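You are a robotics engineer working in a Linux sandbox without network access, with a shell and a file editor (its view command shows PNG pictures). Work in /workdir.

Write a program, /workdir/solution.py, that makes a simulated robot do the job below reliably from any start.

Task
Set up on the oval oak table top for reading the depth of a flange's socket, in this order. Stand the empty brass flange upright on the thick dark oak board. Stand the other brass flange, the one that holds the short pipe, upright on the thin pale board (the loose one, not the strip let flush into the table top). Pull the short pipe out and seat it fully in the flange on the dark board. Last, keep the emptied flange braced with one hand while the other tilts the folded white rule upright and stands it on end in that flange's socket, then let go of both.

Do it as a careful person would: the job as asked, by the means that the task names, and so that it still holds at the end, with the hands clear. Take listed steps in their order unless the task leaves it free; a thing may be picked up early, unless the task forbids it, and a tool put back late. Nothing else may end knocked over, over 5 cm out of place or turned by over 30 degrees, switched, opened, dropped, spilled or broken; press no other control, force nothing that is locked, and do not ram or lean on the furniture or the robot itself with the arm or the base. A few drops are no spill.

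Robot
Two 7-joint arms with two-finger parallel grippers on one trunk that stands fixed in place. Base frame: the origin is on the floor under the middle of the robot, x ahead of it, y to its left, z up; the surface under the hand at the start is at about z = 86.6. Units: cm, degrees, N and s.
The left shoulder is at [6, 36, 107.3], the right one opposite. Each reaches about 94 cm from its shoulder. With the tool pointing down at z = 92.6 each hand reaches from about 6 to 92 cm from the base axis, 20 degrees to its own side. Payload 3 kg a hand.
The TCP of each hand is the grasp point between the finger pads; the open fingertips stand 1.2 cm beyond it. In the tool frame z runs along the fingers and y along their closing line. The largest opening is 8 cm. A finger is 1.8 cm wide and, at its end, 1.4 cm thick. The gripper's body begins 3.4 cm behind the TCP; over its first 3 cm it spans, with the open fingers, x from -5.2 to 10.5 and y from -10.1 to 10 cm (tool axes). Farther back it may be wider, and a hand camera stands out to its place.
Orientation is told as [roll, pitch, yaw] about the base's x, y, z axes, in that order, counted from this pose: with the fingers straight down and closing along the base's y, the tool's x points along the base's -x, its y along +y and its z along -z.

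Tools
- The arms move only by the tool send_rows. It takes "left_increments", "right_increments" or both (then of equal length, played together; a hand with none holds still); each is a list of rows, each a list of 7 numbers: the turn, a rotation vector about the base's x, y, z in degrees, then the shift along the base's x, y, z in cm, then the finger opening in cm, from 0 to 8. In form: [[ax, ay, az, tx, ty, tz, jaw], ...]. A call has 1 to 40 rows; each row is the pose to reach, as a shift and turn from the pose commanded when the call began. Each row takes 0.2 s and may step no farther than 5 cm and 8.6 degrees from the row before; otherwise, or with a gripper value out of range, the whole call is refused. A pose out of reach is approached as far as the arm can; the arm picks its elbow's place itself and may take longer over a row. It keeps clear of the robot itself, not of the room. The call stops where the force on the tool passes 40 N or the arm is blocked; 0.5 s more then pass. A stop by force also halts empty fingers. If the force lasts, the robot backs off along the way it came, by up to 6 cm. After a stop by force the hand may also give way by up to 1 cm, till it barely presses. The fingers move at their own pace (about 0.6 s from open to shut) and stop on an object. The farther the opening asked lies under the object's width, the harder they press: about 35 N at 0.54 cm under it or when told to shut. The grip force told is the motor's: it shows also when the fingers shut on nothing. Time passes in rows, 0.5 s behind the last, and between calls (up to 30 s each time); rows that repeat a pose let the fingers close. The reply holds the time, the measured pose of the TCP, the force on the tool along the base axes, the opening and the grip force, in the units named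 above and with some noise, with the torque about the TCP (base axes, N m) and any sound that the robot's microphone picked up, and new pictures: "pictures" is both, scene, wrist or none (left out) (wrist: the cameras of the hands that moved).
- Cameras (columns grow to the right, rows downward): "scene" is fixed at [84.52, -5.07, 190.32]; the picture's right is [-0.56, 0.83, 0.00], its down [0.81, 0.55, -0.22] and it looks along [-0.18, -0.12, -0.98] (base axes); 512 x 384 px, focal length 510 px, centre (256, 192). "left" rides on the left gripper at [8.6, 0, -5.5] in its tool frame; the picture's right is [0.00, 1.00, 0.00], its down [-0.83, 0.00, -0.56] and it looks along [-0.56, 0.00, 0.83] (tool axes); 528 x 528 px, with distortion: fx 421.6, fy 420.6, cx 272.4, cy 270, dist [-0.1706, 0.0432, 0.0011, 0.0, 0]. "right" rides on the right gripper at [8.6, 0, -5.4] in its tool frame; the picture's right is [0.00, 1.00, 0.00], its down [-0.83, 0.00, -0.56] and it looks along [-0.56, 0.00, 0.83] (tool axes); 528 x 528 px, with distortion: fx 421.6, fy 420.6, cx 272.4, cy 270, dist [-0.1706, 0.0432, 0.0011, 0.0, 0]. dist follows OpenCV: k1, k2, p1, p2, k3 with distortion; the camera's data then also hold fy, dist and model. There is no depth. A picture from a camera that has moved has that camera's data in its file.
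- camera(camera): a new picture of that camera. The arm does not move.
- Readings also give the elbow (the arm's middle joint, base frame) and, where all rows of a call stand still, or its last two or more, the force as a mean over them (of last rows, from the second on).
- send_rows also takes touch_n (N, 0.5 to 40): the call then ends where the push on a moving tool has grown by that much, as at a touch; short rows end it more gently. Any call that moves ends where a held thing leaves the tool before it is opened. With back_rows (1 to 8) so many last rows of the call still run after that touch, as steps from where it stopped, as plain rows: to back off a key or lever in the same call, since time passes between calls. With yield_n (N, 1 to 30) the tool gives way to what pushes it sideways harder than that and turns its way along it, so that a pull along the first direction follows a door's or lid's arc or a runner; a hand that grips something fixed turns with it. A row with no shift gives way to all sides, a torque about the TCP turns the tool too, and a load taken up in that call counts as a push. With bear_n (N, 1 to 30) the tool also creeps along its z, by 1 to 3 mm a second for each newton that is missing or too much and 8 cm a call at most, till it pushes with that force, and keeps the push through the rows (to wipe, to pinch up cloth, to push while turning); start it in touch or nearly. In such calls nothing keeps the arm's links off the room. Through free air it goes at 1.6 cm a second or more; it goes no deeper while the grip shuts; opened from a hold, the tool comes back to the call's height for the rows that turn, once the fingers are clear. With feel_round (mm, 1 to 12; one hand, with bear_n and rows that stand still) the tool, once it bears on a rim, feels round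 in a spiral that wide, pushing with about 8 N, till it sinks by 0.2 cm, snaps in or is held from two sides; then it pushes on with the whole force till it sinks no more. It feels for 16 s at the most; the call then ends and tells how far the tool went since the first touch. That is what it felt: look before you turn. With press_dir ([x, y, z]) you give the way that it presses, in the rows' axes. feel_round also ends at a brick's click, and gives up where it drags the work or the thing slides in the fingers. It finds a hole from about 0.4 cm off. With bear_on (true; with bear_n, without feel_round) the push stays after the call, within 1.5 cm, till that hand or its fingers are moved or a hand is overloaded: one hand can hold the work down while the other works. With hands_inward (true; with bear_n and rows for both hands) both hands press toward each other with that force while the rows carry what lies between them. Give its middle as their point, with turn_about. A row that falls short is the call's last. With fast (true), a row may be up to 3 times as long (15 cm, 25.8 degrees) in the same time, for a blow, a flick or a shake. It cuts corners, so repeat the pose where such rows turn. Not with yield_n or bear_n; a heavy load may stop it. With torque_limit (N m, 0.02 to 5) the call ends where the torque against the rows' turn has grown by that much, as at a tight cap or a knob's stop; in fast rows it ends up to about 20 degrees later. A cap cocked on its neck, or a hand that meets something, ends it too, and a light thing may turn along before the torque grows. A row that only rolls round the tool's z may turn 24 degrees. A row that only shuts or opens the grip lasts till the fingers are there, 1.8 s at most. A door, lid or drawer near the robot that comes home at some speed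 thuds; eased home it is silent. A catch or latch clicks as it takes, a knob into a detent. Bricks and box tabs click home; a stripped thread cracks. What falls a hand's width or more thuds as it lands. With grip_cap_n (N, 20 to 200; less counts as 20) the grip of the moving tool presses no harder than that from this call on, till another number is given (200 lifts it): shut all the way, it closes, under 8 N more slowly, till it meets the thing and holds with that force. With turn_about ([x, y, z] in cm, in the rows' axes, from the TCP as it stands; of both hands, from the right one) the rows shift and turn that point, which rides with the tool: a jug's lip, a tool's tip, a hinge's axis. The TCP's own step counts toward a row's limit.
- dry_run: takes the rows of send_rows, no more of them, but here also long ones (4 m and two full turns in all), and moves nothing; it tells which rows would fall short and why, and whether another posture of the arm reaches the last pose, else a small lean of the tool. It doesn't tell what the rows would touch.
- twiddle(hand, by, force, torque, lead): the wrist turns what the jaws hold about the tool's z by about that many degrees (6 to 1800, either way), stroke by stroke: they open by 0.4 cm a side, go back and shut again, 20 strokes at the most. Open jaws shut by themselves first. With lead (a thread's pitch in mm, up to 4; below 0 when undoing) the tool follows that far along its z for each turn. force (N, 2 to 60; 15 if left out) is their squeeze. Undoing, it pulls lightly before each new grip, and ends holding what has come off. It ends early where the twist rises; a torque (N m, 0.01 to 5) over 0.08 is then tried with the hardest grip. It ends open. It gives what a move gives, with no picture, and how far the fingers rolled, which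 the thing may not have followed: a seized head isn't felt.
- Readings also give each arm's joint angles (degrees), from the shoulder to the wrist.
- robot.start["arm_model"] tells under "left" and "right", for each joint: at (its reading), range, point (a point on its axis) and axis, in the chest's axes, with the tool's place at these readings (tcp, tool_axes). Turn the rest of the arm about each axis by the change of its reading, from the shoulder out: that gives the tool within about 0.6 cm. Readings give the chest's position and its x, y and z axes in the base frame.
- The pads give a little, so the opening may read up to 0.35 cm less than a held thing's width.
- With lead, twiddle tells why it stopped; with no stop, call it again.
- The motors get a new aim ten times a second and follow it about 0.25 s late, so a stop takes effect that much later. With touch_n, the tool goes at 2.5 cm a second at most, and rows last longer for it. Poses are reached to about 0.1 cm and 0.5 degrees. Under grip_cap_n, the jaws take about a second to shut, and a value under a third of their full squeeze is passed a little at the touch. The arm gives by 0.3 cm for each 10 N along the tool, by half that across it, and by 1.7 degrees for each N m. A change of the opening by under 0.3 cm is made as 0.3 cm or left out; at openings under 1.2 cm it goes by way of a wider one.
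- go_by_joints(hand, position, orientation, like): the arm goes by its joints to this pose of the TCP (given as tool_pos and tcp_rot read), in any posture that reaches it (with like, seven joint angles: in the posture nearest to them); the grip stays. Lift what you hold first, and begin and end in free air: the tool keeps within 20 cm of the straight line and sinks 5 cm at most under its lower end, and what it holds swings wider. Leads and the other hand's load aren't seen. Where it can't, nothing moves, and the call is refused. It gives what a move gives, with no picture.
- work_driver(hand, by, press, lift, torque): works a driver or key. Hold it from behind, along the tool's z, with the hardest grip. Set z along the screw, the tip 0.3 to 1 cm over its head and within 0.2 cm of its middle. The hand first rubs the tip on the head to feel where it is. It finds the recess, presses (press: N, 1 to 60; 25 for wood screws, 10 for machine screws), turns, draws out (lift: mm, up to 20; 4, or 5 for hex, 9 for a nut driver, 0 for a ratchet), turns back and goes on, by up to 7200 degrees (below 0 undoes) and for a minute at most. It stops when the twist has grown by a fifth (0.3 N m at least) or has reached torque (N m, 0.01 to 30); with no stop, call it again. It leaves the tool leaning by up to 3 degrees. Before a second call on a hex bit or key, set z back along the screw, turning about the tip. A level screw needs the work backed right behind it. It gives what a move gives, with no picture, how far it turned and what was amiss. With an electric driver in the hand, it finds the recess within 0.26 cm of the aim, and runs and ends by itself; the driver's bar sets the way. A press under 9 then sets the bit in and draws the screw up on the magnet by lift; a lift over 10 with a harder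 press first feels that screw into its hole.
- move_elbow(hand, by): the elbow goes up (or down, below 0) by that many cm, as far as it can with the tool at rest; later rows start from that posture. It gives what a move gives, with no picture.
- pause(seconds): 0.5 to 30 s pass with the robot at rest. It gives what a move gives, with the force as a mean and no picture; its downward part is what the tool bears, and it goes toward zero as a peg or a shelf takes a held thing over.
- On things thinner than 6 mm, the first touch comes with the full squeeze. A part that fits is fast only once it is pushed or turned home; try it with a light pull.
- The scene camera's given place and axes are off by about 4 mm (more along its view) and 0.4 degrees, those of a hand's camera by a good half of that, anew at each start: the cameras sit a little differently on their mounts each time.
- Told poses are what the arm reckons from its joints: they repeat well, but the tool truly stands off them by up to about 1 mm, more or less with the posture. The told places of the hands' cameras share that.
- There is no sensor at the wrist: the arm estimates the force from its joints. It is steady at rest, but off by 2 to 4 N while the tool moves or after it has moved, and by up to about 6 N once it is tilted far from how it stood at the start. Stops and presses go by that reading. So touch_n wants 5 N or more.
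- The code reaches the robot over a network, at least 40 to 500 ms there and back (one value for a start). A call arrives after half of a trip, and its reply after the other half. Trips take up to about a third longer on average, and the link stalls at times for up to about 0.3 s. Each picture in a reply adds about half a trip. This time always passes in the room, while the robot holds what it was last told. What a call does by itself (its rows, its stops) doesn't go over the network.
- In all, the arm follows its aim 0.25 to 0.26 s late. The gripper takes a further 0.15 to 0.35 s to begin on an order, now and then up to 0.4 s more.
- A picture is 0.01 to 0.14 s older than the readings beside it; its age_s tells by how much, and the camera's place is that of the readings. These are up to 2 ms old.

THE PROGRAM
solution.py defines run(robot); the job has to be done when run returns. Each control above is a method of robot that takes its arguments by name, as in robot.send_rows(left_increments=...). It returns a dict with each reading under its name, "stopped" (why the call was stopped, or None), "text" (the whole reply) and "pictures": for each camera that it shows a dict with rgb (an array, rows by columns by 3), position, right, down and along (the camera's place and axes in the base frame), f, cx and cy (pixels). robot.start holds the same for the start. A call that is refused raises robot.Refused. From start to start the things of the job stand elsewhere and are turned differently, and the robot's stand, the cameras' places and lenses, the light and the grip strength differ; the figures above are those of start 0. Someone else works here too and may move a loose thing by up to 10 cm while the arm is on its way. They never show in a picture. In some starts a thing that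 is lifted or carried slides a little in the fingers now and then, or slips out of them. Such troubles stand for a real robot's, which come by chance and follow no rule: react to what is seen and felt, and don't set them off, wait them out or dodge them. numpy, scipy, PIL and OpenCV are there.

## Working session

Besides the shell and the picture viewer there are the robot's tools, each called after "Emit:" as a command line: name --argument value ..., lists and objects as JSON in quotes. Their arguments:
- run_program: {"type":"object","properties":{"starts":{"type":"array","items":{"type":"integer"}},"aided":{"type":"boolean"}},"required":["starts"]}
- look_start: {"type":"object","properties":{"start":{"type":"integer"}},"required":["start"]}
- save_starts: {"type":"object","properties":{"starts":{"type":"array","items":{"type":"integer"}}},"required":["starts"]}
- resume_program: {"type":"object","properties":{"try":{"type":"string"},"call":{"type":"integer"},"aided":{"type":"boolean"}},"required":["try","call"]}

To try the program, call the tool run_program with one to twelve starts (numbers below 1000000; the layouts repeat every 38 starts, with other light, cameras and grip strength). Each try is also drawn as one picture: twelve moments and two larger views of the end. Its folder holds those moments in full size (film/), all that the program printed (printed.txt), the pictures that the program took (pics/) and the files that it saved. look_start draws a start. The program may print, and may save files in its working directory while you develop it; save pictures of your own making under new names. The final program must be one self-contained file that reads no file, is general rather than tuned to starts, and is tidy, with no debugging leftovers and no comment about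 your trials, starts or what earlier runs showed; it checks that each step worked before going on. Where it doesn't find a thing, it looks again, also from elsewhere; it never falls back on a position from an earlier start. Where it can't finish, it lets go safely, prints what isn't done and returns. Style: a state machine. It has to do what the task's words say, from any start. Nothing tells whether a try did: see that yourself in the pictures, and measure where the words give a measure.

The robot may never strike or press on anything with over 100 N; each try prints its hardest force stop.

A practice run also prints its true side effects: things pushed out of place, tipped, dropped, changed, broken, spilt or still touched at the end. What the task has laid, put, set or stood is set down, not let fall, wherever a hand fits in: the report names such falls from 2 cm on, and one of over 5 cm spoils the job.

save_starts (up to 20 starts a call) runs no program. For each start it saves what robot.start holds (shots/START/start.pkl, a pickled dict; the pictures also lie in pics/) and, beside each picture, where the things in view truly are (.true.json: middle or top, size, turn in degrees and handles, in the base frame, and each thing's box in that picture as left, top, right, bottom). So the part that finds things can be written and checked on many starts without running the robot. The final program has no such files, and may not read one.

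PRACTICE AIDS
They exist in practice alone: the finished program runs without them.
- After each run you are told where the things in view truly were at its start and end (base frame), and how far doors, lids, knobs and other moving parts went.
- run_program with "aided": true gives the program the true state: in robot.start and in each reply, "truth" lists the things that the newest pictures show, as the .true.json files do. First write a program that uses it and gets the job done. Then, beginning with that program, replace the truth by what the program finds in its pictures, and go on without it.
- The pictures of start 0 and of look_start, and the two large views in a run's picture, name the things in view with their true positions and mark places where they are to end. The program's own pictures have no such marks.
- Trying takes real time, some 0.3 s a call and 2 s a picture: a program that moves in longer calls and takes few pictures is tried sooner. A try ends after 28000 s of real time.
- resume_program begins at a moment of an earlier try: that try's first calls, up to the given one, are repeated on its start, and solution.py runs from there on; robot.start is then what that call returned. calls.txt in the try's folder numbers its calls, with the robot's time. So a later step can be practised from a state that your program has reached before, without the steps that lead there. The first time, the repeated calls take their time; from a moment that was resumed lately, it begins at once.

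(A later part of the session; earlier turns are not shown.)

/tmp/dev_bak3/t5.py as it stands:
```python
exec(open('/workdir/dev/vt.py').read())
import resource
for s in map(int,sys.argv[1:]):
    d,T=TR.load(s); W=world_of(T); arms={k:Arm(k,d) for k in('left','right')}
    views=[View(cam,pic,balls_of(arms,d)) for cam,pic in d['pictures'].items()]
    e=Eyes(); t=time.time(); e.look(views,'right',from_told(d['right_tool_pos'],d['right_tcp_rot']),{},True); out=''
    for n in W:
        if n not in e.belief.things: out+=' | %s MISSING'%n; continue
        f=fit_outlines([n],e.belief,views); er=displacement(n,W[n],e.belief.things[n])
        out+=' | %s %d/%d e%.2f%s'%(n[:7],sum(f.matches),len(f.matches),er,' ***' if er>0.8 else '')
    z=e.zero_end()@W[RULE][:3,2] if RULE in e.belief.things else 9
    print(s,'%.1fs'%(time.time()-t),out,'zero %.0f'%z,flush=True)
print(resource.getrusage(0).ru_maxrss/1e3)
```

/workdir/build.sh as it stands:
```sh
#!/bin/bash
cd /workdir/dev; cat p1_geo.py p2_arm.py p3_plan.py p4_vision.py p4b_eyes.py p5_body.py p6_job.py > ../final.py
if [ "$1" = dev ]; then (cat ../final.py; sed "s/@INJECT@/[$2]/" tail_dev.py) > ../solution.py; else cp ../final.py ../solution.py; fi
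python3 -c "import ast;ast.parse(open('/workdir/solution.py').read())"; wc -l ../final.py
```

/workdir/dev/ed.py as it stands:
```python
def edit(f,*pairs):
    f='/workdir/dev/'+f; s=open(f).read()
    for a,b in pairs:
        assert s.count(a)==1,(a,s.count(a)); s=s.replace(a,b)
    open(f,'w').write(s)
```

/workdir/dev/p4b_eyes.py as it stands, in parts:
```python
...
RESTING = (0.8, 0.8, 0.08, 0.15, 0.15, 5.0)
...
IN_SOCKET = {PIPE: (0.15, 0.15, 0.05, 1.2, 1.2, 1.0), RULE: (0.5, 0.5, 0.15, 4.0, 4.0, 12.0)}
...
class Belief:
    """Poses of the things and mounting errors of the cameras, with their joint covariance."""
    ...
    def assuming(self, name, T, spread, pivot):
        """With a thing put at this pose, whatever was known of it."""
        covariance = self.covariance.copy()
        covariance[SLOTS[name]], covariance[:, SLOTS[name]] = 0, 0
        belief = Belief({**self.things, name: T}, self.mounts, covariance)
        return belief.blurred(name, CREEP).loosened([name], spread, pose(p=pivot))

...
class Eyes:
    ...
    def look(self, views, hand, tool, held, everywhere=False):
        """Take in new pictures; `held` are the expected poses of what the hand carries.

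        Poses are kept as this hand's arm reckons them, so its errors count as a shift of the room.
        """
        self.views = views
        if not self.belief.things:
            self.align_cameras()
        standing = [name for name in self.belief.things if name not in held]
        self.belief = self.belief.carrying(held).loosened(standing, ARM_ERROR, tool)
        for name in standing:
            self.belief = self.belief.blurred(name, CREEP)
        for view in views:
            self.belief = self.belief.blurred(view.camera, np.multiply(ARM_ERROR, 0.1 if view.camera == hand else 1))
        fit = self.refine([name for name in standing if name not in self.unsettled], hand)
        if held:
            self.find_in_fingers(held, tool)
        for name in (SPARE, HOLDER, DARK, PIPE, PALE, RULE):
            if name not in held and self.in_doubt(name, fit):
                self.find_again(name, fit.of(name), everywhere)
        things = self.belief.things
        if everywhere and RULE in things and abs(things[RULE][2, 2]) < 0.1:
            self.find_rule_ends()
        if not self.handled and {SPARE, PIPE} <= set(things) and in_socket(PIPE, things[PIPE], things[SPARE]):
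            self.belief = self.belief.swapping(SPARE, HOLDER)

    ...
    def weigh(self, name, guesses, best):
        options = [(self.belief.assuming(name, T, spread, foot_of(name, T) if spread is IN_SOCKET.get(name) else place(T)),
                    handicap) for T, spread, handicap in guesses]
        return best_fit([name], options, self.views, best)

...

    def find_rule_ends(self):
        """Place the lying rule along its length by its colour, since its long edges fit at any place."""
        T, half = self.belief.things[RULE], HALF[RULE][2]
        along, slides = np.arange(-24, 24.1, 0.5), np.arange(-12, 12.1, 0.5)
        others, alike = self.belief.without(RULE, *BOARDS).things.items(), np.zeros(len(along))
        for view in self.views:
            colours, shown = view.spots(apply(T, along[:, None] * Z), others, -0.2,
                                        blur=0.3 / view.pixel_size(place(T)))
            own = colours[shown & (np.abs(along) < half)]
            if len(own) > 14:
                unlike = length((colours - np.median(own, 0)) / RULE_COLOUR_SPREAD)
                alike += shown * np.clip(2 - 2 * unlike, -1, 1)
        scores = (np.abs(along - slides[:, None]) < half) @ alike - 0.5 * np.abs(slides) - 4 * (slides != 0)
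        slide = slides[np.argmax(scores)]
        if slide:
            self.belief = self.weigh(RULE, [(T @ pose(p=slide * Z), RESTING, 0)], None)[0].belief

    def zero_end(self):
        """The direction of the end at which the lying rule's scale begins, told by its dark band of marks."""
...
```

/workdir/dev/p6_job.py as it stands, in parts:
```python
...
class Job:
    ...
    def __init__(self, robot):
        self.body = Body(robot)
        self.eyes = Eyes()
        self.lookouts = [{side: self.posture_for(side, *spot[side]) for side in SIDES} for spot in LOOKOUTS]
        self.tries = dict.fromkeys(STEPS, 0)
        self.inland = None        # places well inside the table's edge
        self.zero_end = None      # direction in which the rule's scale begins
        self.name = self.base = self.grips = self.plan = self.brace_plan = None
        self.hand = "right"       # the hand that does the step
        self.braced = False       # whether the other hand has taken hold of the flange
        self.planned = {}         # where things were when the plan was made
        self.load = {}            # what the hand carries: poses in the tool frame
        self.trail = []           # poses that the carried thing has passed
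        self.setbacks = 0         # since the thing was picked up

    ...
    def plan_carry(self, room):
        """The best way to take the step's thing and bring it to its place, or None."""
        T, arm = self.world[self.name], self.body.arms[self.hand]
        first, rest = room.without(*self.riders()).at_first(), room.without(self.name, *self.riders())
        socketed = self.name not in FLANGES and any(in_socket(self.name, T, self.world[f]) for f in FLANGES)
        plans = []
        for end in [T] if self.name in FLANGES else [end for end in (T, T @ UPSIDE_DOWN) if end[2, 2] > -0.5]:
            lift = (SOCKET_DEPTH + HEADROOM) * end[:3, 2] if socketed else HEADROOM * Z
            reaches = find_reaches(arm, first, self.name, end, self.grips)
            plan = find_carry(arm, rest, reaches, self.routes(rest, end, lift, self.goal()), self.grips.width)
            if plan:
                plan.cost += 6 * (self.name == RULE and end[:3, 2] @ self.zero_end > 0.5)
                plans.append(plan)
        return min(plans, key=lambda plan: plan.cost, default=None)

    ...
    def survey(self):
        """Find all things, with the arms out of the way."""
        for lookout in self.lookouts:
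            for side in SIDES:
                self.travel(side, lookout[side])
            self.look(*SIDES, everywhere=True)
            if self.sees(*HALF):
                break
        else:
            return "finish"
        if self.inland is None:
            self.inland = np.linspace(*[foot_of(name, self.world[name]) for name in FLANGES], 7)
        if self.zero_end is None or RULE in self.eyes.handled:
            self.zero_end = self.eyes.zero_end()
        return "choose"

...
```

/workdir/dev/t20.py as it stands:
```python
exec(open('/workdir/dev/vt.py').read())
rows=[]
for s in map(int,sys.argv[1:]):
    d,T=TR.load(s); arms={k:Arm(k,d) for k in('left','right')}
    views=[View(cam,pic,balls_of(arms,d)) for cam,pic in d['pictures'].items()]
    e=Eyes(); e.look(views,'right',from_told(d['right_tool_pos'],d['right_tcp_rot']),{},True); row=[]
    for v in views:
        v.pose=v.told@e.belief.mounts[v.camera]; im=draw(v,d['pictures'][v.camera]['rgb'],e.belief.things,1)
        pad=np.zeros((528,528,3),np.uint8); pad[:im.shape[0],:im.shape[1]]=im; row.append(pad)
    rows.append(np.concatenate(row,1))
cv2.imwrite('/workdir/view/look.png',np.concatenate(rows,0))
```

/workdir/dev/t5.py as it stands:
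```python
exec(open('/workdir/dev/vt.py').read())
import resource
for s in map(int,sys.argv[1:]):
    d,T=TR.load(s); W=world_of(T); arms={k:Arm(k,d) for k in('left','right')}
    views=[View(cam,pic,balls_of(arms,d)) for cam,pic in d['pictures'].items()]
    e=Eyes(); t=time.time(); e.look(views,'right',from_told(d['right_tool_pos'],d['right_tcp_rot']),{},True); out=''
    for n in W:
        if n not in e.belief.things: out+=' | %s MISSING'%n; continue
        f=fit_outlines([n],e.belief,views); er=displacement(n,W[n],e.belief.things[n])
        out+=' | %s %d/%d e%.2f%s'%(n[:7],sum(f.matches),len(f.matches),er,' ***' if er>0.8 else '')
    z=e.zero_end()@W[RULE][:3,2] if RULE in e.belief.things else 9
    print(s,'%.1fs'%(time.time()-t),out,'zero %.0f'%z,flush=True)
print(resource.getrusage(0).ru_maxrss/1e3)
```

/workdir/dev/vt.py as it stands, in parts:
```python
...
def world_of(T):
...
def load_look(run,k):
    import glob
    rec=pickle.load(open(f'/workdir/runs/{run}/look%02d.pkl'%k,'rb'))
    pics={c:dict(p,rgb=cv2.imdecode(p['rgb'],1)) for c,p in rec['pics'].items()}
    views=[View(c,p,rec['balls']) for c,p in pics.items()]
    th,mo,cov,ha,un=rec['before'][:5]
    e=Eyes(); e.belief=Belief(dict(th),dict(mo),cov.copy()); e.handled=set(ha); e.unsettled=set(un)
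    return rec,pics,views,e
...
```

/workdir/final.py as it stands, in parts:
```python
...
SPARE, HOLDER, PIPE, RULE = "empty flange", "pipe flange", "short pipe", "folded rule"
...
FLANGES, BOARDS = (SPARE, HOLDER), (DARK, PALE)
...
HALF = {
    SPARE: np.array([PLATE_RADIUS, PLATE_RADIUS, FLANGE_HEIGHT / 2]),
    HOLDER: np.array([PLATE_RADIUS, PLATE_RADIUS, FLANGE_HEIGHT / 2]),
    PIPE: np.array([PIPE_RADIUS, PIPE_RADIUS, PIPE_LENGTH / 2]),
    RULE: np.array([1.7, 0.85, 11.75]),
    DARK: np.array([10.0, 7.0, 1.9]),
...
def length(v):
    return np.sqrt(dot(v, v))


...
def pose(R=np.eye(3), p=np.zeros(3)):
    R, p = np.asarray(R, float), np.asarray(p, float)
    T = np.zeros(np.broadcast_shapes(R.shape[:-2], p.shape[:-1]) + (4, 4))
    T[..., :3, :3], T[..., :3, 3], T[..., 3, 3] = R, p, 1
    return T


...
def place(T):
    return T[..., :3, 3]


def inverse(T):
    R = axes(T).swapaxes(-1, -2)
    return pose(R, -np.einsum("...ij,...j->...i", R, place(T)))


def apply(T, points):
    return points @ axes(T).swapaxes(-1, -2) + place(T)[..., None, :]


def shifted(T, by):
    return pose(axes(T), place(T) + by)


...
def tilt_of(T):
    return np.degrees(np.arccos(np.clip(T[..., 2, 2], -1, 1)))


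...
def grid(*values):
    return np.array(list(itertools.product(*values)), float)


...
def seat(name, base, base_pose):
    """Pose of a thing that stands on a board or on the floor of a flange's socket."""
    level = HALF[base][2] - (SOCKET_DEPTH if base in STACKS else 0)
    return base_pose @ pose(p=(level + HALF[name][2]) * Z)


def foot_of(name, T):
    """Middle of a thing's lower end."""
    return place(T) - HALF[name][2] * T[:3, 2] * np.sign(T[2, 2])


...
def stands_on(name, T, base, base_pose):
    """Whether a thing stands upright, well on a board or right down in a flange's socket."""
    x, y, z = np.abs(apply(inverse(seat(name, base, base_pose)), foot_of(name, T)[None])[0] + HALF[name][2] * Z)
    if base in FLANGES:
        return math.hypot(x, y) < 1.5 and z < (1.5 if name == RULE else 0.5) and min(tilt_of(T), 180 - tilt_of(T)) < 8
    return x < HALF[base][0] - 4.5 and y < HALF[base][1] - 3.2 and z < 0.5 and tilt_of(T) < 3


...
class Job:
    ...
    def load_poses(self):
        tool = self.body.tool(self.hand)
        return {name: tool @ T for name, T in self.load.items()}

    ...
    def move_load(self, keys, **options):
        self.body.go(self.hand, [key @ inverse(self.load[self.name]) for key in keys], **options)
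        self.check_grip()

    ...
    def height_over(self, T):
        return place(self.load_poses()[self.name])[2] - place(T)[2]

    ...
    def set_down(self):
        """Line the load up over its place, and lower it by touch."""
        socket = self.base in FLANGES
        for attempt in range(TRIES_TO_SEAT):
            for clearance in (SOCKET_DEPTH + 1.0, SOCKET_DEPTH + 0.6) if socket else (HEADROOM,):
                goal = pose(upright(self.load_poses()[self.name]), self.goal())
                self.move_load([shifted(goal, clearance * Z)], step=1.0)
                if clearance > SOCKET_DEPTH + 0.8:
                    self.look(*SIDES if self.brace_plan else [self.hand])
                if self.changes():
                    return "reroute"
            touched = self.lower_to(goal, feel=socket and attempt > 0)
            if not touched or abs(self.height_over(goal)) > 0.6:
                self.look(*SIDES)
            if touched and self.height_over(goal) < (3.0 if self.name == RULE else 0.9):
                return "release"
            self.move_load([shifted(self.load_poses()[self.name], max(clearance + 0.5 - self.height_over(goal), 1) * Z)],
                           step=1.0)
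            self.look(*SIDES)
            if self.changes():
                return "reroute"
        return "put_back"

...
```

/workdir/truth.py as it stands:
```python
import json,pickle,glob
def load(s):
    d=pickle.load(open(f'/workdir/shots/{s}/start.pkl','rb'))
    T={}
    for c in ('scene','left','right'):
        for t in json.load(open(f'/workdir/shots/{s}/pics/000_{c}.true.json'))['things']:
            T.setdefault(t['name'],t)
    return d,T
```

```bash
cd /workdir; export OMP_NUM_THREADS=1 OPENBLAS_NUM_THREADS=1; cat > dev/t22.py <<'EOF'
exec(open('/workdir/dev/vt.py').read())
import glob,os
for d in sorted(glob.glob('/workdir/runs/%s_*'%sys.argv[1])):
    run=os.path.basename(d); out=''
    for k in range(len(glob.glob(d+'/look*.pkl'))):
        rec,pics,views,e=load_look(run,k)
        if rec['state']!='survey' or RULE not in rec['after'] or abs(rec['after'][RULE][2,2])>0.1 or RULE in e.handled: continue
        W=world_of(rec['truth']); e.belief=Belief(rec['after'],rec['mounts'],e.belief.covariance); e.views=views
        for v in views: v.pose=v.told@rec['mounts'][v.camera]
        out+=' %d:%.0f (e%.2f)'%(k,e.zero_end()@W[RULE][:3,2],length(np.cross(place(W[RULE])-place(rec['after'][RULE]),W[RULE][:3,2])))
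    print(run,out)
EOF
python3 dev/t22.py 017; python3 dev/t20.py 247; python3 - <<'EOF'
import cv2
im=cv2.imread('/workdir/view/look.png'); a=cv2.resize(im[120:190,170:330],None,fx=5,fy=5,interpolation=cv2.INTER_CUBIC); b=cv2.resize(im[0:240,760:1056],None,fx=2.7,fy=2.7,interpolation=cv2.INTER_CUBIC)
import numpy as np
o=np.zeros((a.shape[0]+b.shape[0],800,3),np.uint8); o[:a.shape[0],:a.shape[1]]=a; o[a.shape[0]:,:b.shape[1]]=b; cv2.imwrite('/workdir/view/look.png',o)
EOF
```

```text
017_start101  0:-1 (e0.16) 20:-1 (e0.18)
017_start102  0:-1 (e0.23) 1:-1 (e0.21) 8:-1 (e0.21) 10:-1 (e0.17) 13:-1 (e0.16) 21:-1 (e0.16) 28:-1 (e0.17)
017_start103  0:-1 (e0.19) 13:-1 (e0.16) 20:-1 (e0.21)
017_start104  0:-1 (e0.12) 17:-1 (e0.14)
017_start105  0:-1 (e0.15) 17:-1 (e0.19)
017_start106  0:-1 (e0.04) 4:-1 (e0.08) 8:-1 (e0.09) 32:-1 (e0.24)
017_start107  0:-1 (e0.11) 17:-1 (e0.21)
017_start108  0:-1 (e0.24) 17:-1 (e0.13)
017_start109  0:-1 (e0.36) 17:-1 (e0.20)
017_start110  0:-1 (e0.10) 17:-1 (e0.18)
017_start111  0:-1 (e0.06) 17:-1 (e0.16)
017_start112  0:-1 (e0.08) 17:-1 (e0.14)
```

View /workdir/view/look.png

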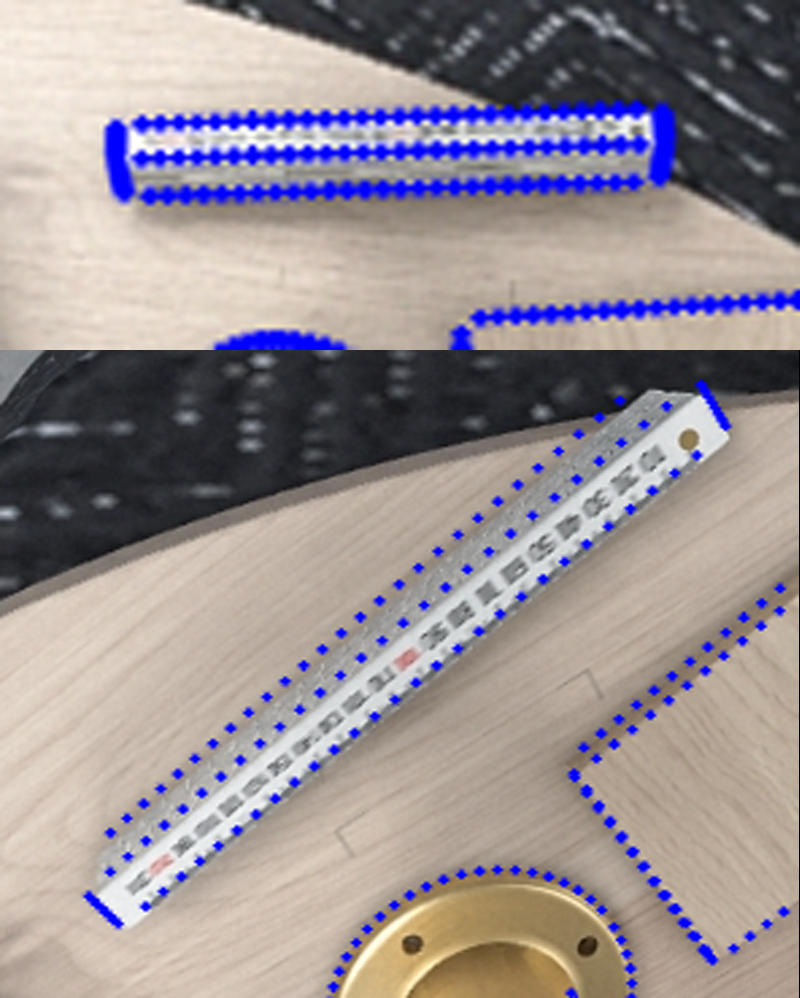

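```bash
cd /workdir; export OMP_NUM_THREADS=1 OPENBLAS_NUM_THREADS=1; cat > /tmp/e.py <<'EOF'
exec(open('/workdir/dev/ed.py').read())
edit('p4b_eyes.py',
('''            self.find_rule_ends()''','''            self.place_rule()'''),
('''    def find_rule_ends(self):
        """Place the lying rule along its length by its colour, since its long edges fit at any place."""
''','''    def rule_slide(self):
        """How far the lying rule is off along its length, told by where its colour begins and ends."""
'''),
('''        slide = slides[np.argmax(scores)]
        if slide:
            self.belief = self.weigh(RULE, [(T @ pose(p=slide * Z), RESTING, 0)], None)[0].belief
''','''        return slides[np.argmax(scores)]

    def place_rule(self):
        """Try places close to the lying rule's, since its long edges and its marks fit in several."""
        T = self.belief.things[RULE] @ pose(p=self.rule_slide() * Z)
        offsets = grid((0, -1.2, 1.2), (0, -0.45, 0.45)) @ [T[:3, 2], np.cross(Z, T[:3, 2])]
        fit, _ = self.weigh(RULE, [(shifted(T, offset), RESTING, length(offset)) for offset in offsets], None)
        if fit.sure:
            self.belief = fit.belief
'''))
edit('p6_job.py',
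('''        if self.zero_end is None or RULE in self.eyes.handled:
            self.zero_end = self.eyes.zero_end()
''',''),
('''        self.zero_end = None      # direction in which the rule's scale begins
''',''),
('''self.name == RULE and end[:3, 2] @ self.zero_end > 0.5)''','''self.name == RULE and end[:3, 2] @ self.eyes.zero_end() > 0.5)'''))
EOF
python3 /tmp/e.py; (python3 dev/t5.py $(seq 200 239) > /tmp/a.txt & python3 dev/t5.py $(seq 240 279) > /tmp/b.txt; wait); wc -l /tmp/a.txt /tmp/b.txt; grep -h -E '\*\*\*|MISS|zero [^-]|zero -0' /tmp/a.txt /tmp/b.txt; cat /tmp/a.txt /tmp/b.txt | grep -o ' e[0-9.]*[0-9] zero' | tr -d 'ezro' | sort -n | awk '{s+=$1;n++;l=l" "$1}END{print s/n, l}'
```

```text
   41 /tmp/a.txt
   41 /tmp/b.txt
   82 total
216 12.3s  | empty f 49/53 e0.11 | pipe fl 30/31 e0.23 | short p 14/14 e0.12 | dark bo 56/57 e0.38 | pale bo 33/41 e0.09 | folded  44/56 e0.37 zero 1
247 14.6s  | empty f 55/56 e0.05 | pipe fl 43/44 e0.02 | short p 30/30 e0.08 | dark bo 57/58 e0.22 | pale bo 50/55 e0.12 | folded  45/54 e0.56 zero 1
0.24225  0.02 0.08 0.09 0.09 0.10 0.10 0.11 0.11 0.13 0.13 0.13 0.13 0.14 0.15 0.15 0.16 0.16 0.16 0.17 0.17 0.17 0.18 0.18 0.18 0.19 0.19 0.19 0.19 0.20 0.20 0.20 0.20 0.21 0.21 0.22 0.22 0.22 0.23 0.23 0.23 0.23 0.24 0.24 0.24 0.25 0.25 0.25 0.26 0.26 0.27 0.27 0.28 0.28 0.28 0.28 0.29 0.29 0.29 0.29 0.29 0.30 0.30 0.31 0.31 0.32 0.32 0.33 0.34 0.34 0.34 0.35 0.36 0.36 0.37 0.37 0.42 0.49 0.49 0.55 0.56
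```

```bash
cd /workdir; export OMP_NUM_THREADS=1 OPENBLAS_NUM_THREADS=1; cat > /tmp/e.py <<'EOF'
exec(open('/workdir/dev/ed.py').read())
edit('p4b_eyes.py',
('''        options = [(self.belief.assuming(name, T, spread, foot_of(name, T) if spread is IN_SOCKET.get(name) else place(T)),
                    handicap) for T, spread, handicap in guesses]
''','''        options = []
        for T, spread, handicap in guesses:
            pivot = foot_of(name, T) if spread is IN_SOCKET.get(name) else place(T)
            options.append((self.belief.assuming(name, T, spread, pivot), handicap))
'''))
edit('p6_job.py',
('''            self.move_load([shifted(self.load_poses()[self.name], max(clearance + 0.5 - self.height_over(goal), 1) * Z)],
                           step=1.0)
''','''            rise = max(clearance + 0.5 - self.height_over(goal), 1)
            self.move_load([shifted(self.load_poses()[self.name], rise * Z)], step=1.0)
'''))
edit('p1_geo.py',
('''    x, y, z = np.abs(apply(inverse(seat(name, base, base_pose)), foot_of(name, T)[None])[0] + HALF[name][2] * Z)
    if base in FLANGES:
        return math.hypot(x, y) < 1.5 and z < (1.5 if name == RULE else 0.5) and min(tilt_of(T), 180 - tilt_of(T)) < 8
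''','''    foot = apply(inverse(seat(name, base, base_pose)), foot_of(name, T)[None])[0]
    x, y, z = np.abs(foot + HALF[name][2] * Z)
    if base in FLANGES:
        lean = min(tilt_of(T), 180 - tilt_of(T))
        return math.hypot(x, y) < 1.5 and z < (1.5 if name == RULE else 0.5) and lean < 8
'''))
EOF
python3 /tmp/e.py; ./build.sh dev; awk 'length>113{print FILENAME": "FNR": "$0}' final.py
```

```text
1892 ../final.py
final.py: 405:         return Room([thing for thing in self.things if thing[0] not in names], self.other_arm, self.other_at_first)
final.py: 763:             spans.append((np.maximum(enter[..., 2], closest - chord), np.minimum(leave[..., 2], closest + chord)))
final.py: 825:         flat = cv2.undistortPoints(((cells - self.centre) / self.focal).reshape(-1, 1, 2), np.eye(3), self.distortion)
final.py: 1218:             self.belief = self.belief.blurred(view.camera, np.multiply(ARM_ERROR, 0.1 if view.camera == hand else 1))
```

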